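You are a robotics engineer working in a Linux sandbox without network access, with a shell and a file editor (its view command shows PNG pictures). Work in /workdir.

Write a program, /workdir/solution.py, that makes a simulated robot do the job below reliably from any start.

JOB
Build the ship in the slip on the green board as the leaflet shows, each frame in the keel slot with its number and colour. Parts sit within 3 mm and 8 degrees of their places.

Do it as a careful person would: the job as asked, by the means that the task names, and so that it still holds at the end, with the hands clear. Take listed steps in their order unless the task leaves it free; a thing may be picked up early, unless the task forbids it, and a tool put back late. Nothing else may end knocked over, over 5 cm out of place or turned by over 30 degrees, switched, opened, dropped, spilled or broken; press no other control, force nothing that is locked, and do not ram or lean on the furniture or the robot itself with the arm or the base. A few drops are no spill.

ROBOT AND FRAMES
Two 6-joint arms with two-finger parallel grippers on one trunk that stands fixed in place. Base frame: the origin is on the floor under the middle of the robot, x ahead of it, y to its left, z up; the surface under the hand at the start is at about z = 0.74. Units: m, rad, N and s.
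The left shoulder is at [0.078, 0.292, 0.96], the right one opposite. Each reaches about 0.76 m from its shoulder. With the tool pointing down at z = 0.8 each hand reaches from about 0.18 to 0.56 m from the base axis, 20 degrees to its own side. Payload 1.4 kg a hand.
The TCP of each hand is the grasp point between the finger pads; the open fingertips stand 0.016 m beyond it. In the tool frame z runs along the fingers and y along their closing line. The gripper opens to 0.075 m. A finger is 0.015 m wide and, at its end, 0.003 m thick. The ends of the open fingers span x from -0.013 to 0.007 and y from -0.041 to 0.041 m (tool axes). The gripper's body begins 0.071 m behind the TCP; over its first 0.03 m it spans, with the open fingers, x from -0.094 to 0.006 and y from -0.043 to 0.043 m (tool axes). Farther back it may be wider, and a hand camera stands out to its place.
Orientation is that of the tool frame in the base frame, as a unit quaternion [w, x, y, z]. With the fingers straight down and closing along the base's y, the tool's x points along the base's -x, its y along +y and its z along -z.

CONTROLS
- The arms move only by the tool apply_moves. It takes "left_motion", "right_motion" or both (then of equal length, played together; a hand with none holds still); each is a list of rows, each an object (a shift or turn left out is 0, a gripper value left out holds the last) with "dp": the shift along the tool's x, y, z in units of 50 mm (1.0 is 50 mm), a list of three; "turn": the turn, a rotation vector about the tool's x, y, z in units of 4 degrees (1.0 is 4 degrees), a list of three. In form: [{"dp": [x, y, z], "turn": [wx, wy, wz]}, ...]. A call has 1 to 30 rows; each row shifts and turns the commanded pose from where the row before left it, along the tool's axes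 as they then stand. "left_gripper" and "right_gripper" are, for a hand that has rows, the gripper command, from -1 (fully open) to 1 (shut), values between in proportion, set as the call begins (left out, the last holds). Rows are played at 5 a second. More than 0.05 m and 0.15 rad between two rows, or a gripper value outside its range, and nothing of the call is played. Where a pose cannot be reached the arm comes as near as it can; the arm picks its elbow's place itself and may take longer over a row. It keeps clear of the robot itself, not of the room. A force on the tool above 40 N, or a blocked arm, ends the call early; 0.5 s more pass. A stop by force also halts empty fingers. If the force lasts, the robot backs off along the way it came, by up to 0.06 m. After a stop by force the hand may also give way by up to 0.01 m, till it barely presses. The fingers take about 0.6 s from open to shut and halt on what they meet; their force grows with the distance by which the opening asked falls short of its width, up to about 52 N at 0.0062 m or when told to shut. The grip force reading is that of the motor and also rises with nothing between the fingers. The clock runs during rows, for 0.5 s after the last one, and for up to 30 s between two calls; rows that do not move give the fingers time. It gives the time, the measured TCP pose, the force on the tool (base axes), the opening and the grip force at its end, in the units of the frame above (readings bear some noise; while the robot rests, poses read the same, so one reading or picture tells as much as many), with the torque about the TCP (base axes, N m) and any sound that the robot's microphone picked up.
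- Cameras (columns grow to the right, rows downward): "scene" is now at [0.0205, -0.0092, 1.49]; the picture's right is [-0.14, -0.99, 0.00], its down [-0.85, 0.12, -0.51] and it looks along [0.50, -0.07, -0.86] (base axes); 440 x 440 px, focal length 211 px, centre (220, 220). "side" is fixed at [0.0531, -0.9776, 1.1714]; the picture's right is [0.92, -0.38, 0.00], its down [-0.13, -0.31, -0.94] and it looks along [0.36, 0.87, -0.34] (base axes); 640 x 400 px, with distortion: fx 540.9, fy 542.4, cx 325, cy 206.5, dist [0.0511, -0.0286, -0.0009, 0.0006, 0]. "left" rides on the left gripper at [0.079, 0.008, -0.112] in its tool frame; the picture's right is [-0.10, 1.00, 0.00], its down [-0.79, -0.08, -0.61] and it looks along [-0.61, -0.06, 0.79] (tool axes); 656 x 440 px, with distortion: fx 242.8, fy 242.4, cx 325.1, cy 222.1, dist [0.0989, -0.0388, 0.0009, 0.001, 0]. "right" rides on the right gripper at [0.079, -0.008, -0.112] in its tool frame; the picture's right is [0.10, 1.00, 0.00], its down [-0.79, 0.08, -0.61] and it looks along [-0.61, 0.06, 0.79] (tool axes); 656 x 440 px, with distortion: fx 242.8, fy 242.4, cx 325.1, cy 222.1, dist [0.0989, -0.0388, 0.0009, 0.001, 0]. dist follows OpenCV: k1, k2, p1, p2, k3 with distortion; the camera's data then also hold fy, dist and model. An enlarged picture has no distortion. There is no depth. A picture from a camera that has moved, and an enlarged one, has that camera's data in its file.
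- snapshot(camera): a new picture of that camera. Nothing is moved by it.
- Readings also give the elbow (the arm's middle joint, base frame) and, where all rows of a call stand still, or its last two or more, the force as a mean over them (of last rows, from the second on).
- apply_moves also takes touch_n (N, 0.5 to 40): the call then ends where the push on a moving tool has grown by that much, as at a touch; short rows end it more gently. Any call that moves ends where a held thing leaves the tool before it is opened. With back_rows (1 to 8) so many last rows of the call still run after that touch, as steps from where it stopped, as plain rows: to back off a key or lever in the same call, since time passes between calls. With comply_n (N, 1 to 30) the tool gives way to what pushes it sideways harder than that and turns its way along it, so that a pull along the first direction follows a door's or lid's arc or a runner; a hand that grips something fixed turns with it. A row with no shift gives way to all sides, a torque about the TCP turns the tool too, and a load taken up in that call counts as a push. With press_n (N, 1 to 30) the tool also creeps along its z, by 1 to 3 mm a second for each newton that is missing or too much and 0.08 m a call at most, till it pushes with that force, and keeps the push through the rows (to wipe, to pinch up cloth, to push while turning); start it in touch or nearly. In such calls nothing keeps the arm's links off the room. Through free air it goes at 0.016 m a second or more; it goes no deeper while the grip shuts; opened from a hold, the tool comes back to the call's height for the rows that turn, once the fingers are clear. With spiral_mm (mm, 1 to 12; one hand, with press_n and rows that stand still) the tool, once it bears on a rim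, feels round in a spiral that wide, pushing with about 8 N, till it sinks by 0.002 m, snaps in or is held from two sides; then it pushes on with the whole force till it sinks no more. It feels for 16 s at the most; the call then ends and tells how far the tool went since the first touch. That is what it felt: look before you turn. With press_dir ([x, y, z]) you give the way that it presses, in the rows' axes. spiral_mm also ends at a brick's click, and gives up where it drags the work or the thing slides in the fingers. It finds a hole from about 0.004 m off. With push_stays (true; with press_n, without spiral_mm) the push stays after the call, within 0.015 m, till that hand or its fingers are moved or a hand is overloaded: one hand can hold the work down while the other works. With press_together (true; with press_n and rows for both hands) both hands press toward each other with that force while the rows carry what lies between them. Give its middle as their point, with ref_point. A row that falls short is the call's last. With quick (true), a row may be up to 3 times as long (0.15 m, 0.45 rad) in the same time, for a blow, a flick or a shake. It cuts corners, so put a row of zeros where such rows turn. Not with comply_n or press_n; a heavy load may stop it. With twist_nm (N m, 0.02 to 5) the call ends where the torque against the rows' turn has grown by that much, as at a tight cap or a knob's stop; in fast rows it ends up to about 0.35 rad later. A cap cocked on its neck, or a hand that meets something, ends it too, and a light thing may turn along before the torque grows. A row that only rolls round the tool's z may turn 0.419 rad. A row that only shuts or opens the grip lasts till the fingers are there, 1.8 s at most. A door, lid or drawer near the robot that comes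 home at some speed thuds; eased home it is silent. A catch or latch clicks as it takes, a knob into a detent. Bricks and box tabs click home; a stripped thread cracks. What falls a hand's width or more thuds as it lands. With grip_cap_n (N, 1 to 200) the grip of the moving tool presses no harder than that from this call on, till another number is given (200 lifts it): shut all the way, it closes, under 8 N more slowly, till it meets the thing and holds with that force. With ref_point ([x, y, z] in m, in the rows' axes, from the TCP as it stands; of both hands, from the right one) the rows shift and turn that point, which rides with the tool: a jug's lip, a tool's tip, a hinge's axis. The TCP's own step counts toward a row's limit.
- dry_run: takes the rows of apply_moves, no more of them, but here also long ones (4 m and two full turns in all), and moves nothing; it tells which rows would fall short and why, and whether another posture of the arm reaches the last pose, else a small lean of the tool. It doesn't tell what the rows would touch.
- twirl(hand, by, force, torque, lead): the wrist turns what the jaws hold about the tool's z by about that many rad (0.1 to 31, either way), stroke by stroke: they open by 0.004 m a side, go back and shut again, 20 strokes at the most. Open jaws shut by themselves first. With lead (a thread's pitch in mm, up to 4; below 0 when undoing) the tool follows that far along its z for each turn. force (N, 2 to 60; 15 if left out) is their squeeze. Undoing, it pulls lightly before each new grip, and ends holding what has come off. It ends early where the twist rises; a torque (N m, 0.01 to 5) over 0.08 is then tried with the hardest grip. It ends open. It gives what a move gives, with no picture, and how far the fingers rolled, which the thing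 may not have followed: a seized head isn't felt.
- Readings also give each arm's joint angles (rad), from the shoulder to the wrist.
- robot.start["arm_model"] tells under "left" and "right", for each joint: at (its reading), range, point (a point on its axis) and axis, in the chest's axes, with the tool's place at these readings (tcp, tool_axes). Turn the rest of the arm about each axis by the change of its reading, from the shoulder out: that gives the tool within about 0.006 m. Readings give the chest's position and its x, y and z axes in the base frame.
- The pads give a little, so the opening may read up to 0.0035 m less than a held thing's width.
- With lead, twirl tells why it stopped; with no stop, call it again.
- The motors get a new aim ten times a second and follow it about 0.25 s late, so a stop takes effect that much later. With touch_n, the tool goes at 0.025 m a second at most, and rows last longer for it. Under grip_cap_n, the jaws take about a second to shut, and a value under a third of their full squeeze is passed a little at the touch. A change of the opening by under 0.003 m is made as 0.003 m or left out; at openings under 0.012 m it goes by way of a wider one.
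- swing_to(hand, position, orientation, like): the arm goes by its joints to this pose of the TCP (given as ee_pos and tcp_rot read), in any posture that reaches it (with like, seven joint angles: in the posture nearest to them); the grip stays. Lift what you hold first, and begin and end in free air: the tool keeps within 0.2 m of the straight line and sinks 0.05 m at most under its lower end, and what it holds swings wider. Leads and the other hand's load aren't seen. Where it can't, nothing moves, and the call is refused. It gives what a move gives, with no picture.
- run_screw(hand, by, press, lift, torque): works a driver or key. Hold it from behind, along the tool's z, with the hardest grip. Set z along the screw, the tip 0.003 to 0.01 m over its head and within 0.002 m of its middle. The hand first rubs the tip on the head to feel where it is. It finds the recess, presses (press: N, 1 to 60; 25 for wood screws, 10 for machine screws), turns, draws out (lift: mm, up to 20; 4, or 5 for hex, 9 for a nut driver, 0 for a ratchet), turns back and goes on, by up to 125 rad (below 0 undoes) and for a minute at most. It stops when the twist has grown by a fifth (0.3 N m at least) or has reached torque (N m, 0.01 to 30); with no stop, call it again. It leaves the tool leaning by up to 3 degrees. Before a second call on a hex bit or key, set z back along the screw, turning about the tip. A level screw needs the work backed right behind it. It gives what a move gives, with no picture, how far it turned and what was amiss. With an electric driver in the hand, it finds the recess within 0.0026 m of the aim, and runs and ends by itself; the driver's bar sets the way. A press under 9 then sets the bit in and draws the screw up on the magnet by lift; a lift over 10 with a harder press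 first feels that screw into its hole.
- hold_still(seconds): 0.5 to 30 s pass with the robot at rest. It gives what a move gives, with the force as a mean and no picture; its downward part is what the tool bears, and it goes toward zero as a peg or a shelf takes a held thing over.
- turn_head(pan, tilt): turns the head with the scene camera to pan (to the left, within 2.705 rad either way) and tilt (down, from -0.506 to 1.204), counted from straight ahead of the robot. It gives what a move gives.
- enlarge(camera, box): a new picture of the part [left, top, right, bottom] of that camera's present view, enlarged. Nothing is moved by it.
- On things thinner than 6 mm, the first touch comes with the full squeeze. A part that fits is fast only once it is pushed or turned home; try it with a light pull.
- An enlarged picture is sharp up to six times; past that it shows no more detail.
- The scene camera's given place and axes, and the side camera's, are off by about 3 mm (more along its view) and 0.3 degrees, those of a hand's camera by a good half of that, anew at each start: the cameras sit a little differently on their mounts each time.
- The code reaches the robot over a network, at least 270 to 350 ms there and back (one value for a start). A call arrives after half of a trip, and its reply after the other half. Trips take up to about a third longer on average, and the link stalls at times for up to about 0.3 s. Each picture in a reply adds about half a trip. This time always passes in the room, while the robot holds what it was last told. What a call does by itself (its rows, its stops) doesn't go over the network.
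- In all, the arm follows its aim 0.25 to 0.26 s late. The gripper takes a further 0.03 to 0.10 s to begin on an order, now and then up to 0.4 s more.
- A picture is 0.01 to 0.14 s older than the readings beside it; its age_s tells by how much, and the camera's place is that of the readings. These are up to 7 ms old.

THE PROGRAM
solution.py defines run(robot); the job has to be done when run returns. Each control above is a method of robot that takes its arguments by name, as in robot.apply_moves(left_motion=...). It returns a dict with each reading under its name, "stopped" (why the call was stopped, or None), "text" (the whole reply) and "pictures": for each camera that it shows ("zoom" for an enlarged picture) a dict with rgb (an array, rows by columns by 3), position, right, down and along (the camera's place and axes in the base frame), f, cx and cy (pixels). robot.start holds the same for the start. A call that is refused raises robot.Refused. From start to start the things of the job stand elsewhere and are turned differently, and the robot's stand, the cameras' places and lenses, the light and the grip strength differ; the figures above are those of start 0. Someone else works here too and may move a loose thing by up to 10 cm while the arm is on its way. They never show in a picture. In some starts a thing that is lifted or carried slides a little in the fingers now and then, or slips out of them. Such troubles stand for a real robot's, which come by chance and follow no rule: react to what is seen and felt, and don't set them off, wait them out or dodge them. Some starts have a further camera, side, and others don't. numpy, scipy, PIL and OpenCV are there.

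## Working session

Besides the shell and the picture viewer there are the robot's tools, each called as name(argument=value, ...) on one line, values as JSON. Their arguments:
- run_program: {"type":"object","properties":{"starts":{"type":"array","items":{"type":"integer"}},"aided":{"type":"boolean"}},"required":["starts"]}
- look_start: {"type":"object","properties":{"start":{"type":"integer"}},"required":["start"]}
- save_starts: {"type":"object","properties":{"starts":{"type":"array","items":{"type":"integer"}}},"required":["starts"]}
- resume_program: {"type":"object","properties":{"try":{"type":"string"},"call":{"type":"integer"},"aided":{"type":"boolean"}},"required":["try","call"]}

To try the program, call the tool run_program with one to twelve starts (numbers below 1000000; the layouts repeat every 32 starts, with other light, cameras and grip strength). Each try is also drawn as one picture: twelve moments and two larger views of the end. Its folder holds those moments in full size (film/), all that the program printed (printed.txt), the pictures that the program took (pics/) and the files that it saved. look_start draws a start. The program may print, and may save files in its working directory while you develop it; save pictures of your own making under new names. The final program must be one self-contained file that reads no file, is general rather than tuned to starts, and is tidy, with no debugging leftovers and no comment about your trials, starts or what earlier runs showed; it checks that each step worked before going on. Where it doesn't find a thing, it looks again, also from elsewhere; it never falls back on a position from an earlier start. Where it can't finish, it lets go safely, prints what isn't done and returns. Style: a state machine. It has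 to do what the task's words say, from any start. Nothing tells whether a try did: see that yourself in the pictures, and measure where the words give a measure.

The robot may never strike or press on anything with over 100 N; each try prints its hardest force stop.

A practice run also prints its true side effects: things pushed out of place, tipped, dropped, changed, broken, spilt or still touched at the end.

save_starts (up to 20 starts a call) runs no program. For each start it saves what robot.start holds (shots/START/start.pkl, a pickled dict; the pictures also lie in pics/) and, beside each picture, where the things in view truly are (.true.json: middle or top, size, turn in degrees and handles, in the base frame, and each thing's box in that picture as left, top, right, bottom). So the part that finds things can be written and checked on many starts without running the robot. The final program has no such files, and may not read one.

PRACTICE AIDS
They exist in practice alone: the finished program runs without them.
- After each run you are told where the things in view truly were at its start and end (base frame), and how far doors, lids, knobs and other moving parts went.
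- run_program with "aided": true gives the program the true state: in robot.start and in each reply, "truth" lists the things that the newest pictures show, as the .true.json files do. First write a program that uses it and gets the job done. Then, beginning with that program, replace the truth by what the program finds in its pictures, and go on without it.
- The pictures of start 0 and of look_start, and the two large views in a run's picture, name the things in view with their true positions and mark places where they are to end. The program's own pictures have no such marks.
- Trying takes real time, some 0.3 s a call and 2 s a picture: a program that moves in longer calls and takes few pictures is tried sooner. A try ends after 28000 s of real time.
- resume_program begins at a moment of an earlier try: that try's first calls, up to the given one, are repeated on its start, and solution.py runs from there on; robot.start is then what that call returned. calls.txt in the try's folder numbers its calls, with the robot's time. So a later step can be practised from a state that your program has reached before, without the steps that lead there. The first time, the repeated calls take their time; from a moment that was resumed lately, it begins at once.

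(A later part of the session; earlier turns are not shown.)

```bash
cd /workdir && wc -l src/*.py && cat src/70_plan.py
```

```text
     7 src/00_doc.py
   113 src/10_base.py
   149 src/20_shape.py
   315 src/30_kit.py
   339 src/40_vision.py
   264 src/50_arm.py
   112 src/55_room.py
   121 src/60_find.py
   157 src/65_bench.py
   168 src/70_plan.py
   488 src/80_build.py
  2233 total

# ----------------------------------------------------------------------------- grips and places

Place = namedtuple("Place", "host local gates caught")  # a pose on a host, and the way down to it, as for a Kind
Plan = namedtuple("Plan", "cost arm grip width rest place")
BOARD_WAY, STAND_WAY = ([(6, 6), HOME], 4), ([(15, 15), (5, 5), HOME], 7)
SPARE = 0.010                                           # the fingers open this much wider than the part
REGRIP = 9                                              # the cost of putting a part down on its way
BLIND = 20                                              # the cost of something between the camera and the pads
TIGHTNESS = [-1, 0, 1, 2, 3, 5, 8, 12], [np.inf, np.inf, 9, 5, 2.5, 1, 0.3, 0]


def seat_of(part):
    return Place(part.host, part.seat, part.kind.gates, part.kind.caught)


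def tightness(room):
    return np.array(TIGHTNESS[1] + [0])[np.searchsorted(TIGHTNESS[0], room)]


def tool_costs(arm, stages, skin, relief):
    """How bad it is for the arm to take up, one after another, the tool poses in each column of `stages`."""
    which, seeds, sums = np.flatnonzero(stages[0][:, 2, 2] < -0.3), None, 0
    costs = np.full(len(stages[0]), np.inf)
    for tools in stages:
        if len(which):
            q, reached = arm.linkage.solve(tools[which], seeds)
            sums = sums + np.where(reached, strain(arm.linkage, q) / 2, np.inf)
            which, seeds, sums = which[sums < np.inf], q[sums < np.inf], sums[sums < np.inf]
        if len(which):
            room, gap = room_at(arm, seeds, skin, relief)
            sums += tightness(room) + np.where(gap < 4, np.inf, np.maximum(30 - gap, 0) / 8 + np.maximum(10 - gap, 0))
    sight = np.linspace(PAD, arm.camera.local[:3, 3], 40)[4:]
    costs[which] = sums + BLIND * (relief.clearance(apply(stages[0][which], sight)) < 0)
    return costs


def grip_costs(arms, part, T, relief, wanted, gate=(0, 0)):
    """By arm, twin and grip, how bad the wanted grips are with the part at T and on its way there through a gate."""
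    costs = np.full((len(arms), *part.grips.shape[:2]), np.inf)
    for width in np.unique(part.widths[wanted]):
        chosen = wanted & (part.widths == width)
        grips = part.grips[:, chosen].reshape(-1, 4, 4)
        tilted = T @ moving_ends(part.ends(grips), np.outer(np.subtract(gate, gate[0]), (0, 0, MM))) @ grips
        stages = [T @ grips, aloft(tilted, max(0.04, gate[0] * MM + 0.015))]
        for arm, table in zip(arms, costs):
            table[:, chosen] = tool_costs(arm, stages, arm.skin(width + SPARE), relief).reshape(len(table), -1)
    return costs


def own_costs(arm, part, board):
    """How bad each grip is in itself, and by the room that the part leaves the hand; low grips need it fallen."""
    costs = np.full(len(part.widths), np.inf)
    for rest in {0, part.rest}:
        T = raised(board, 0.2) @ part.rests[rest]
        relief = Relief(board, [Body(part.shape, T)])
        for width in np.unique(part.widths[part.grip_rests == rest]):
            chosen = (part.grip_rests == rest) & (part.widths == width)
            costs[chosen] = tightness(relief.clearance(apply(T @ part.grips[0, chosen], arm.skin(width + SPARE)))) / 2
    return costs + part.dislikes


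def free_places(bench, part, rest, relief, near):
    """Yields places where the part can be put down, with their cost: empty stands, then spots near `near`.

    A part that had fallen into this rest may stay so, and a stubby one may be put down aslant, to right itself.
    """
    stands = [(*stand, yaw) for stand in part.kind.stands for yaw in (0, np.pi)[:2 - part.round]]
    stands += [(*block, yaw) for block in KEEL_BLOCKS for yaw in (-np.pi / 2, np.pi / 2)] * part.is_frame
    for local in standing(np.reshape(stands, (-1, 3)) * (MM, MM, 1)):
        if relief.clearance(apply(raised(bench.board.pose @ local, 0.017), part.skin)) >= 5:
            yield 0, Place(bench.board, local, *STAND_WAY)
    shares = {0: 12 * bool(stands)}                     # shares of the part's fall, with their cost
    if rest:
        shares.update({1: 0} if stands else {1: 0, 0.2: 3})
    rests = dict(zip(shares, part.resting(np.outer(list(shares), part.falls[rest]))))
    spots = np.array(list(itertools.product(np.arange(-0.19, 0.12, 0.015), np.arange(-0.4, 0.4, 0.015))))
    spots = spots[np.argsort(norm(apply(bench.board.pose, np.c_[spots, np.zeros(len(spots))])[:, :2] - near, axis=1))]
    taken = {}
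    for spot, yaw, share in itertools.product(spots, np.array([0, 45, -45, 90, -90, 135, -135, 180]) * DEG, shares):
        local = flat_pose(*spot, 0, yaw) @ rests[share]
        if (part.round and yaw and not share) or over_edge(apply(local, part.shape.corners)).max() > -0.003:
            continue
        if all(norm(spot - other) > 0.04 for other in taken.setdefault((yaw, share), [])):
            if relief.clearance(apply(raised(bench.board.pose @ local, 0.013), part.skin)) >= 12:
                taken[yaw, share].append(spot)
                yield shares[share], Place(bench.board, local, *BOARD_WAY)


def putting_costs(bench, arm, part, places):
    """How bad it is to put a part down at each of these places on the board, as the hand now holds it."""
    tools = raised(bench.board.pose @ np.array([place.local for place in places]) @ inv(part.local), 0.003)
    return tool_costs(arm, [tools, aloft(tools, 0.04)], arm.skin(arm.width + SPARE), bench.relief(but=part))


def resting_place(bench, arm, part, rest):
    """The best place to put down the held part, upright if it can be; None if there is none."""
    free = itertools.islice(free_places(bench, part, rest, bench.relief(but=part), (0.35, 0.15 * arm.side)), 100)
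    extras, places = zip(*[(extra + 15 * (1 - place.local[2, 2]), place._replace(local=place.local @ spin))
                           for extra, place in free for spin in part.spins])
    costs = extras + putting_costs(bench, arm, part, places)
    return places[np.argmin(costs)] if costs.min() < np.inf else None


def viewpoint(bench, arms, target):
    """The arm and the tool's pose from which a hand's camera sees a point, and not as the head does."""
    yaws, leans = np.array(list(itertools.product(range(0, 360, 30), (0, -20, 20, 40)))).T * DEG
    turns, relief, choices = np.array([tool_turn(*angles) for angles in zip(yaws, leans)]), bench.relief(), []
    for arm in arms:
        sight = apply(arm.camera.local, np.outer(np.linspace(0.1, 1, 19), (0, -0.07, 0.25)))
        tools = pose(target, turns) @ pose(-sight[-1])
        costs = tool_costs(arm, [tools], np.vstack([arm.skin(Arm.FULL_OPENING), sight[:-4]]), relief)
        likeness = turns @ unit(sight[-1] - arm.camera.local[:3, 3]) @ unit(target - bench.head.pose[:3, 3])
        costs += 4 * leans ** 2 + 2 * arm.parked + 40 * np.maximum(likeness - 0.75, 0)
        choices.append((costs.min(), arm, tools[np.argmin(costs)]))
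    cost, arm, T = min(choices, key=lambda choice: choice[0])
    return (arm, T) if cost < np.inf else (None, None)


def hemmed_in(bench, arms, fetched):
    """A loose part, not among those fetched already, that the growing ship would put out of reach or sight."""
    finals = {bench.slip: bench.slip.pose}
    for index, part in enumerate(bench.parts):
        if part.found and not part.kind.stands and part not in fetched and part.failures < 3:
            ship = [Body(other.shape, finals[other]) for other in bench.parts[:index]]
            later = Relief(bench.board.pose, bench.landmarks + ship + [p for p in bench.parts[index + 1:] if p.found])
            own = own_costs(arms[0], part, bench.board.pose)
            then, now = ((own + grip_costs(arms, part, part.pose, relief, own < np.inf)).min()
                         for relief in (later, bench.relief(but=part)))
            if then > now + 4:
                return part
        finals[part] = finals[part.host] @ part.seat
    return None


def make_plan(bench, arms, part, aside=False):
    """The arm, the grip and the place for the first move of the cheapest chain that brings the part to its seat."""
    relief, own = bench.relief(but=part), own_costs(arms[0], part, bench.board.pose)
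    wanted, kind = own < np.inf, part.kind
    pick = own + grip_costs(arms, part, part.pose, relief, wanted) + 0.7 * np.array([[[arm.parked]] for arm in arms])
    for T in part.tried:
        shift, turn = pose_gap(T, part.pose @ part.grips.reshape(-1, 4, 4))
        pick += 6 * np.exp(-(shift / 0.03) ** 2 - (turn / 0.5) ** 2).reshape(pick.shape[1:])
    places, extras = [seat_of(part)], [0]
    tables = [grip_costs(arms, part, part.host.pose @ part.seat, relief, wanted, kind.gates[0])]
    best_case = pick.min() + (tables[0] + own).min() + REGRIP + 2
    side = sum(arms[np.argmin(costs.min((1, 2)))].side for costs in (pick, tables[0] + own))
    more = itertools.islice(free_places(bench, part, part.rest, relief, (0.34, 0.12 * side)), 160)
    while True:
        least = np.min(tables, 2)
        moves, onward = np.min(least[:, None] + least + own, (2, 3)), np.r_[0, np.full(len(places) - 1, np.inf)]
        for _ in range(3):
            onward[1:] = (np.min(moves + onward, 1) + extras + REGRIP)[1:]
        onward[0] = np.inf if aside else 0
        totals = pick.min(1) + least + onward[:, None, None]
        extra, place = next(more, (np.inf, None))
        if totals.min() <= best_case + extra:
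            break
        places.append(place)
        extras.append(extra)
        tables.append(grip_costs(arms, part, bench.board.pose @ place.local, relief, wanted))
    if totals.min() == np.inf:
        raise Trouble(f"no grip brings the {part.name} to its place")
    goal, hand, index = np.unravel_index(np.argmin(totals), totals.shape)
    taken, put = np.argmin(pick[hand, :, index]), np.argmin(tables[goal][hand, :, index])
    place = places[goal]._replace(local=places[goal].local @ part.spins[put - taken])
    return Plan(totals.min(), arms[hand], part.grips[taken, index], part.widths[index], part.rest, place)
```

```bash
cd /workdir && cat src/50_arm.py src/55_room.py
```

```text
# ----------------------------------------------------------------------------- arms

def reading_pose(reply, hand):
    w, x, y, z = reply[hand + "_tcp_rot"]
    return pose(reply[hand + "_ee_pos"], Rotation.from_quat([x, y, z, w]).as_matrix())


def aloft(T, height):
    """The tool's pose when lifted by so much. Close to the robot's beam it draws back along its fingers instead."""
    along = T[..., :3, 2]
    cramped = (T[..., :1, 3] < SHELF.high[0] + 0.04) & (along[..., :1] < 0)
    return shifted(T, height * np.where(cramped, along / np.minimum(along[..., 2:], -0.5), (0, 0, 1)))


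class Linkage:
    """One arm's joints, and how its true pose differs from what the motors read.

    The difference is learnt from the pictures: an offset for each joint, a shift of the whole arm,
    a twist of the tool, and the sag of three joints.
    """
    JOINTS = [0, 1, 3, 4, 5, 6]
    LEAST_BEND = 0.4                        # keeps the elbow from straightening out
    DOUBT = np.r_[np.array([1, 1.5, 1.5, 4, 3, 4]) * DEG, [0.03] * 3, [0.003] * 3, [0.4 * DEG] * 3, 0.02, 0.04, 0.06]
    SCATTER = np.diag(np.r_[[0.001] * 3, [0.25 * DEG] * 3] ** 2)

    def __init__(self, start, hand):
        model = start["arm_model"][hand]
        chest = pose(start["chest position"], square_up(np.array(start["chest axes"]).T))
        self.zero = np.array(model["at"])[self.JOINTS]
        self.low, self.high = np.array(model["range"])[self.JOINTS].T
        self.low[2] = max(self.low[2], self.LEAST_BEND)
        self.points = apply(chest, np.array(model["point"])[self.JOINTS])
        self.axes = unit(np.array(model["axis"])[self.JOINTS]) @ chest[:3, :3].T
        self.tool = chest @ pose(model["tcp"], square_up(np.array(model["tool_axes"]).T))
        self.cross = skew(self.axes)
        self.error, self.doubt = np.zeros(len(self.DOUBT)), np.diag(self.DOUBT ** 2)
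        self.learn(self.zero, self.tool, np.diag([0.009 ** 2] * 3 + [1.0] * 3))

    def chain(self, q):
        """The tool's pose, and each joint's axis and a point on it."""
        angle = (q - self.zero)[..., None, None]
        turns = np.eye(3) + np.sin(angle) * self.cross + (1 - np.cos(angle)) * (self.cross @ self.cross)
        links = pose(self.points - (turns @ self.points[..., None])[..., 0], turns)
        frames = np.stack(list(itertools.accumulate(np.moveaxis(links, -3, 0), np.matmul)), -3)
        axes = (frames[..., :3, :3] @ self.axes[..., None])[..., 0]
        points = (frames[..., :3, :3] @ self.points[..., None])[..., 0] + frames[..., :3, 3]
        return frames[..., 5, :, :] @ self.tool, axes, points

    def read_pose(self, q):
        return self.chain(q)[0]

    def true_chain(self, q, error):
        T, axes, points = self.chain(q)
        levers = (points[..., 5:, :] + T[..., None, :3, 3]) / 2 - points[..., 1:4, :]
        bent = q + error[..., :6]
        bent[..., 1:4] += error[..., 15:] * np.cross(axes[..., 1:4, :], levers)[..., 2]
        T, axes, points = self.chain(bent)
        return shifted(T, error[..., 6:9]) @ twist_pose(error[..., 9:15]), axes, points + error[..., None, 6:9]

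    def true_pose(self, q):
        return self.true_chain(q, self.error)[0]

    def sensitivity(self, q):
        nudged = self.true_chain(q, self.error + 1e-5 * np.eye(len(self.error)))[0]
        return pose_twist(inv(self.true_pose(q)) @ nudged).T / 1e-5

    def pose_doubt(self, q):
        slope = self.sensitivity(q)
        return slope @ self.doubt @ slope.T + self.SCATTER

    def learn(self, q, seen, covariance):
        slope = self.sensitivity(q)
        gain = self.doubt @ slope.T @ inv(slope @ self.doubt @ slope.T + covariance + self.SCATTER)
        self.error = self.error + gain @ pose_twist(inv(self.true_pose(q)) @ seen)
        self.doubt = self.doubt - gain @ slope @ self.doubt + np.diag((0.004 * self.DOUBT) ** 2)

    def seeds(self, goals):
        """Postures to start from, with the elbow up and the wrist unflipped."""
        way = goals[:, :3, 3] - 0.15 * goals[:, :3, 2] - 0.044 * goals[:, :3, 0] - self.points[0]
        q = np.tile([0, 0.4, 1.6, 0.9, np.pi / 2, 0], (len(goals), 1))
        q[:, 0] = np.arctan2(way[:, 1], way[:, 0]) * self.axes[0, 2]
        twist = inv(self.read_pose(q)) @ goals
        roll = np.arctan2(twist[:, 1, 0] - twist[:, 0, 1], twist[:, 0, 0] + twist[:, 1, 1])
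        q[:, 5] = np.clip(roll * (self.axes[5] @ self.tool[:3, 2]), self.low[5], self.high[5])
        return q

    def solve(self, goals, seeds=None, true=True):
        """For a stack of tool poses, the joint readings that come nearest, and which of them get there."""
        q = self.seeds(goals) if seeds is None else np.array(np.broadcast_to(seeds, (len(goals), 6)))
        best, least, active = q.copy(), np.full(len(q), np.inf), np.arange(len(q))
        weight = np.array([1, 1, 1, 0.2, 0.2, 0.2])
        for step in range(30):
            T, axes, points = self.true_chain(q[active], self.error) if true else self.chain(q[active])
            miss = weight * np.c_[(goals[active] - T)[:, :3, 3], rot_vector((goals[active] @ inv(T))[:, :3, :3])]
            size = norm(miss, axis=1)
            going, better = (size > 2e-5) & ((step < 6) | (size < 0.95 * least[active])), size < least[active]
            best[active[better]], least[active[better]] = q[active[better]], size[better]
            active, miss = active[going], miss[going]
            if not len(active):
                break
            slope = np.concatenate([np.cross(axes, T[:, None, :3, 3] - points), axes], 2)[going] * weight
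            damping = (1e-5 + 0.1 * size[going, None, None] ** 2) * np.eye(6)
            for _ in range(3):              # each time without the joints that ran into their stops
                change = np.linalg.solve(slope @ slope.swapaxes(1, 2) + damping, slope @ miss[..., None])[..., 0]
                slope *= np.where(change < 0, q[active] > self.low, q[active] < self.high)[..., None]
            change /= np.maximum(1, 2 * np.abs(change).max(1, keepdims=True))
            q[active] = np.clip(q[active] + change, self.low, self.high)
        return best, least < 2e-4


class Arm:
    """One arm with its hand and camera: where it is, and the calls that move it."""
    FULL_OPENING = 0.075
    ROW_UNITS = np.repeat([0.05, 4 * DEG], 3)
    ROW_GRAIN = np.repeat([0.0001, 0.01 * DEG], 3)          # the robot plays rows in whole multiples of these
    WIND_UP = np.array([1, 0, 0, 0, 1, 1]) * 0.6 * DEG      # takes up the slack in the joints that bear no weight
    CREEP = 0.0015                          # the length of a row in slow moves

    def __init__(self, robot, hand):
        self.robot, self.hand, self.side = robot, hand, 1 if hand == "left" else -1
        self.linkage = Linkage(robot.start, hand)
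        self.tool = Node(pose())
        mount = inv(reading_pose(robot.start, hand)) @ camera_pose(robot.start["pictures"][hand])
        self.camera = Node(mount, self.tool)
        self.fingers = [Body(finger_shape(side), pose(), self.tool) for side in (1, -1)]
        self.finger_skins = [np.vstack([fine[fine[:, 2] > -0.01], finger.shape.skin(0.008)])
                             for finger in self.fingers for fine in [finger.shape.skin(0.003)]]
        self.palm_skin = palm_shape().skin(0.013)
        self.drift = pose()                 # what the last picture showed beyond the linkage's model
        self.fresh = True                   # no picture has been taken since the last long move
        self.lag = np.zeros(6)              # how far the soft joints trail the command as the hand comes down
        self.command = None
        self.parked = self.calibrated = False
        self.read(robot.start)

    def read(self, reply):
        seed = np.array(reply[self.hand + "_joint angles"])[Linkage.JOINTS]
        self.q = self.linkage.solve(reading_pose(reply, self.hand)[None], seed, true=False)[0][0]
        self.width = reply[self.hand + "_grip_width"]
        self.tool.local = self.linkage.true_pose(self.q) @ self.drift
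        for finger, side in zip(self.fingers, (1, -1)):
            finger.local = pose((0, side * self.width / 2, 0))

    def doubt(self):
        """The leeway of the tool's pose before a picture is fitted."""
        if self.fresh:
            return 1.3 * np.linalg.cholesky(self.linkage.pose_doubt(self.q))
        return leeway(0.0008, 0.25 * DEG)

    def trust(self, covariance):
        """Takes over the tool's pose as a picture has just shown it."""
        if self.fresh:
            self.linkage.learn(self.q, self.tool.local, covariance)
        self.drift, self.fresh = inv(self.linkage.true_pose(self.q)) @ self.tool.local, False

    def park_pose(self):
        return pose((0.14, self.side * 0.6, 0.99), tool_turn(self.side * 75 * DEG, 15 * DEG))

    def skin(self, width):
        spread = [skin + (0, side * width / 2, 0) for skin, side in zip(self.finger_skins, (1, -1))]
        return np.vstack(spread + [self.palm_skin])

    def view(self, points=None):
        return zoomed(self.robot, self.hand, self.camera, points, 0.3)

    def swing(self, T):
        """Goes to a pose by the robot's own means, after which its command is known exactly."""
        x, y, z, w = Rotation.from_matrix(T[:3, :3]).as_quat()
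        reply = self.robot.swing_to(hand=self.hand, position=T[:3, 3].tolist(), orientation=[w, x, y, z])
        self.command, self.drift, self.fresh = T, pose(), True
        self.read(reply)

    def play(self, joints, opening=None):
        """One row for each of the postures; with an opening, the fingers are set as the rows begin."""
        self.parked = False
        for first in range(0, len(joints), 30):
            rows, command = [], self.command
            for T in self.linkage.read_pose(joints[first:first + 30]):
                step = np.rint(pose_twist(inv(command) @ T) / self.ROW_GRAIN) * self.ROW_GRAIN
                command = command @ twist_pose(step)
                shift, turn = (step / self.ROW_UNITS).reshape(2, 3).tolist()
                rows.append({"dp": shift, "turn": turn})
            call = {self.hand + "_motion": rows}
            if opening is not None:
                call[self.hand + "_gripper"] = float(1 - 2 * min(opening / self.FULL_OPENING, 1))
            reply = self.robot.apply_moves(**call)
            self.command = command
            self.read(reply)
            if reply["stopped"]:
                self.command = reading_pose(reply, self.hand)
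                raise Trouble(f"the {self.hand} arm was stopped: {reply['stopped']}")

    def aim(self):
        return self.linkage.solve(self.command[None], self.q, true=False)[0][0]

    def follow(self, postures, pace=1.0, opening=None):
        """Goes through postures that lie close together, starting and ending gently."""
        postures = np.vstack([self.aim(), postures])
        poses = self.linkage.read_pose(postures)
        shift, turn = pose_gap(poses[:-1], poses[1:])
        way = np.r_[0, np.cumsum(np.maximum(shift / 0.042, turn / 0.12) + 1e-9)] / pace
        speeds = np.ones(int(way[-1]) + 3)
        speeds[[0, -2, -1]] = 0.45, 0.55, 0.2
        marks = np.cumsum(speeds) / speeds.sum() * way[-1]
        self.play(np.stack([np.interp(marks, way, joint) for joint in postures.T], 1), opening)

    def aimed_pose(self):
        return self.linkage.true_pose(self.aim() - self.lag) @ self.drift

    def postures(self, poses, seeds=None, tolerance=0.008):
        """The joint readings for poses of the tool, which have to be within reach."""
        q = self.linkage.solve(poses, seeds)[0]
        shift, turn = pose_gap(self.linkage.true_pose(q), poses)
        if np.maximum(shift, 0.1 * turn).max() > tolerance:
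            raise Trouble(f"the {self.hand} arm cannot reach that far")
        return q

    def line(self, start, end, step, tolerance=0.008):
        """Commands for a straight move in steps of about that length, which ends gently."""
        shift, turn = pose_gap(start, end)
        speeds = np.r_[np.ones(1 + int(max(shift, 0.2 * turn) / step)), 0.5]
        poses = blend(start, end, np.cumsum(speeds) / speeds.sum())
        return self.postures(poses @ inv(self.drift), self.q, tolerance) + self.lag

    def glide(self, T, step):
        self.play(self.line(self.aimed_pose(), T, step))

    def eased(self):
        """Commands that take off the load with which the hand leans on whatever it touches."""
        return self.line(self.aimed_pose(), self.tool.pose, self.CREEP, np.inf)

    def lift(self, height):
        self.play(np.vstack([self.eased(), self.line(self.tool.pose, aloft(self.tool.pose, height), 0.008, np.inf)]))

    def descend(self, top, T):
        """Comes slowly down from one pose to another, always in the same way, so that the joints trail alike."""
        start = self.tool.pose
        rise = top[2, 3] - start[2, 3]
        corner = aloft(start, rise) if rise > 0 else aloft(top, -rise)
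        up = np.vstack([self.eased(), self.line(start, corner, 0.006), self.line(corner, top, 0.006)])
        down = self.line(top, T, self.CREEP)
        wound = np.r_[np.linspace(0, 1, len(up)) ** 3, np.maximum(1 - np.arange(1, len(down) + 1) / min(len(down), 8), 0)]
        self.play(np.vstack([up, down]) + wound[:, None] * self.WIND_UP)

    def lower(self, T):
        """Comes down to a pose in free air, and learns how far the joints trail."""
        self.descend(aloft(T, 0.012), T)
        trail = self.aim() - self.q - self.lag
        if np.abs(trail).max() < 1.5 * DEG:
            self.lag += 0.3 * trail

    def travel(self, path, pace, opening=None):
        """A long move, after which nothing that the last picture showed holds any more."""
        self.drift, self.fresh = pose(), True
        self.follow(path[1:] + self.lag, pace, opening)

    def inward(self):
        """The level direction from the tool to the shoulder. An upward force bends the arm the other way."""
        return unit((self.linkage.points[0] - self.tool.pose[:3, 3]) * (1, 1, 0))

    def set_fingers(self, opening):
        self.play(np.tile(self.aim(), (4, 1)), opening)


# ----------------------------------------------------------------------------- room to move

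class Relief:
    """The height of everything on the bench, grown by a row of margins, and the robot's own beam."""
    MARGINS = np.array([0, 1, 2, 3, 5, 8, 12, 18])
    CORNER, SIZE = np.array([-0.1, -0.9]), (950, 1700)      # the cells are 1 mm wide; heights are in 0.1 mm

    def __init__(self, board, bodies):
        x, y = np.ogrid[:self.SIZE[0], :self.SIZE[1]]
        x, y = x + (self.CORNER[0] - board[0, 3]) / MM, y + (self.CORNER[1] - board[1, 3]) / MM
        leaflet = np.minimum(1.6 * (x - 150), 270) * (x > 162) * (np.abs(y) < 260)
        clutter = 50.0 * ((y < -590) | (y > 495))
        heights = (10 * (np.maximum(leaflet, clutter) + board[2, 3] / MM - BOARD_THICK)).astype(np.int16)
        tops = []
        for body in bodies:
            T, shape = body.pose, body.hull
            for k in np.flatnonzero(shape.normals @ T[2, :3] > 0.15):
                points = apply(T, shape.points[shape.first[k]:shape.first[k + 1]])
                loops = np.split((points[:, :2] - self.CORNER) / MM, shape.cuts[k])
                tops.append((10 * points[:, 2].max() / MM, loops))
        drawn = np.zeros(self.SIZE, np.int16)
        for height, loops in sorted(tops, key=lambda top: top[0]):
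            cv2.fillPoly(drawn, [np.rint(8 * loop[:, ::-1]).astype(np.int32) for loop in loops], height, shift=3)
        layers = [np.maximum(heights, drawn)]
        for grow in np.diff(self.MARGINS).tolist():
            disc = cv2.getStructuringElement(cv2.MORPH_ELLIPSE, (2 * grow + 1, 2 * grow + 1))
            layers.append(cv2.dilate(layers[-1], disc) + 10 * grow)
        self.layers = cv2.merge(layers).reshape(-1, len(layers))

    def under(self, points):
        cell = np.clip(np.rint((points[..., :2] - self.CORNER) / MM).astype(int), 0, np.array(self.SIZE) - 1)
        return cell[..., 0] * self.SIZE[1] + cell[..., 1]

    def clearance(self, points):
        """For each set of points, the largest of the margins that it keeps, or -1, in mm."""
        over = (10 / MM * points[..., 2:]).astype(np.int16) > self.layers[self.under(points)]
        return np.r_[-1, self.MARGINS][over.all(-2).sum(-1)]

    def settled(self, part, poses, count):
        """Lets the part down from each pose and tips it until its middle is lowest, judged by so many points."""
        skin, middle = RNG.permutation(part.skin)[:count], part.surface.mean(0, keepdims=True)
        for first in (0.01, 0.003):
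            points, centres = apply(poses, skin), apply(poses, middle)
            sunk = self.layers[self.under(points), 0] * (MM / 10) - points[..., 2]
            arms = (points - centres)[..., :2]
            gain = inv(3 * arms.swapaxes(1, 2) @ arms / len(skin) + 0.02 ** 2 * np.eye(2))
            slope = np.zeros((len(poses), 2, 1))
            for soft in np.geomspace(first, first / 20, 8):
                left = sunk - (arms @ slope)[..., 0]
                share = np.exp((left - left.max(1, keepdims=True)) / soft)
                slope += soft * gain @ arms.swapaxes(1, 2) @ (share / share.sum(1, keepdims=True))[..., None]
            turn = np.c_[slope[:, 1], -slope[:, 0], np.zeros(len(poses))]
            poses = raised(turned_about(centres[:, 0], turn) @ poses, (sunk - (arms @ slope)[..., 0]).max(1))
        return poses


def robot_gap(points, joints):
    """For each set of points, how far it keeps from the beam and from the arm's own upper links, in mm."""
    beam = norm(np.maximum(np.maximum(SHELF.low - points, points - SHELF.high), 0), axis=-1)
    shoulder, upper = joints[..., 1:2, :], joints[..., 2:3, :] - joints[..., 1:2, :]
    share = np.clip(np.sum((points - shoulder) * upper, -1) / np.sum(upper ** 2, -1), -0.3, 1)
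    link = norm(points - shoulder - share[..., None] * upper, axis=-1) - 0.045
    return np.minimum(beam, link).min(-1) / MM


def link_points(joints):
    """Points on the underside of the forearm and the wrist."""
    centres = np.stack([(joints[:, 2] + joints[:, 3]) / 2, joints[:, 3], joints[:, 4]], 1)
    ring = 0.04 * np.array([(1, 0, -0.5), (-1, 0, -0.5), (0, 1, -0.5), (0, -1, -0.5), (0, 0, -1)])
    return (centres[:, :, None] + ring).reshape(len(joints), -1, 3)


def room_at(arm, q, skin, relief):
    """For each posture, the clearance from the things on the bench and from the robot itself."""
    T, _, joints = arm.linkage.true_chain(q, arm.linkage.error)
    points = apply(T, skin)
    return relief.clearance(np.concatenate([points, link_points(joints)], 1)), robot_gap(points, joints)


def strain(linkage, q):
    """How awkward each posture is: near full stretch, near a joint's stop, or with two wrist axes nearly in line."""
    joints = linkage.chain(q)[2]
    stretch = norm(joints[:, 3] - joints[:, 1], axis=1)
    spare = np.minimum(q - linkage.low, linkage.high - q).min(1)
    excess = [(stretch - 0.46) / 0.03, (stretch - 0.502) / 0.004, (0.25 - spare) / 0.1, (0.8 - np.sin(q[:, 4])) / 0.1]
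    return np.where((stretch > 0.513) | (spare < 0.06), np.inf, np.sum(np.maximum(excess, 0) ** 2, 0))


def find_path(arm, goal, skin, relief):
    """Postures from the present one to `goal` that keep clear: straight, or lifted and bowed aside."""
    linkage, ends = arm.linkage, np.array([arm.q, goal])
    poses = linkage.true_pose(ends)
    tops = np.r_[np.arange(poses[:, 2, 3].min(), 1.06, 0.015), RNG.uniform(poses[:, 2, 3].min(), 1.06, 150)]
    shifts = RNG.normal(0, 0.05, (len(tops), 2, 3)) * (np.arange(len(tops)) >= len(tops) - 150)[:, None, None]
    shifts[..., 2] = np.maximum(tops[:, None] - poses[:, 2, 3], 0)
    vias = linkage.solve(shifted(poses, shifts).reshape(-1, 4, 4), np.tile(ends, (len(tops), 1)))[0].reshape(-1, 2, 6)
    routes = np.concatenate([np.tile(ends[:1], (len(tops), 1, 1)), vias, np.tile(ends[1:], (len(tops), 1, 1))], 1)
    lengths = 0.5 * np.abs(np.diff(routes, axis=1)).max(2)
    end_room = room_at(arm, ends, skin, relief)
    for margin, robot_margin in ((18, 30), (12, 20), (5, 10)):
        for index in np.argsort(lengths.sum(1) + norm(shifts[..., :2], axis=2).sum(1)):
            way = np.r_[0, np.cumsum(lengths[index] + 1e-9)]
            marks = np.linspace(0, way[-1], 3 + int(way[-1] / 0.012))
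            path = np.stack([np.interp(marks, way, joint) for joint in routes[index].T], 1)
            slack = np.maximum(np.c_[marks, way[-1] - marks] - 0.02, 0) * 150 - 2
            needs = [np.minimum((room + slack).min(1), most) for room, most in zip(end_room, (margin, robot_margin))]
            if all((room >= need[sample]).all() for sample in (slice(2, None, 5), slice(None))
                   for room, need in zip(room_at(arm, path[sample], skin, relief), needs)):
                return path
    raise Trouble(f"there is no clear way for the {arm.hand} arm")
```

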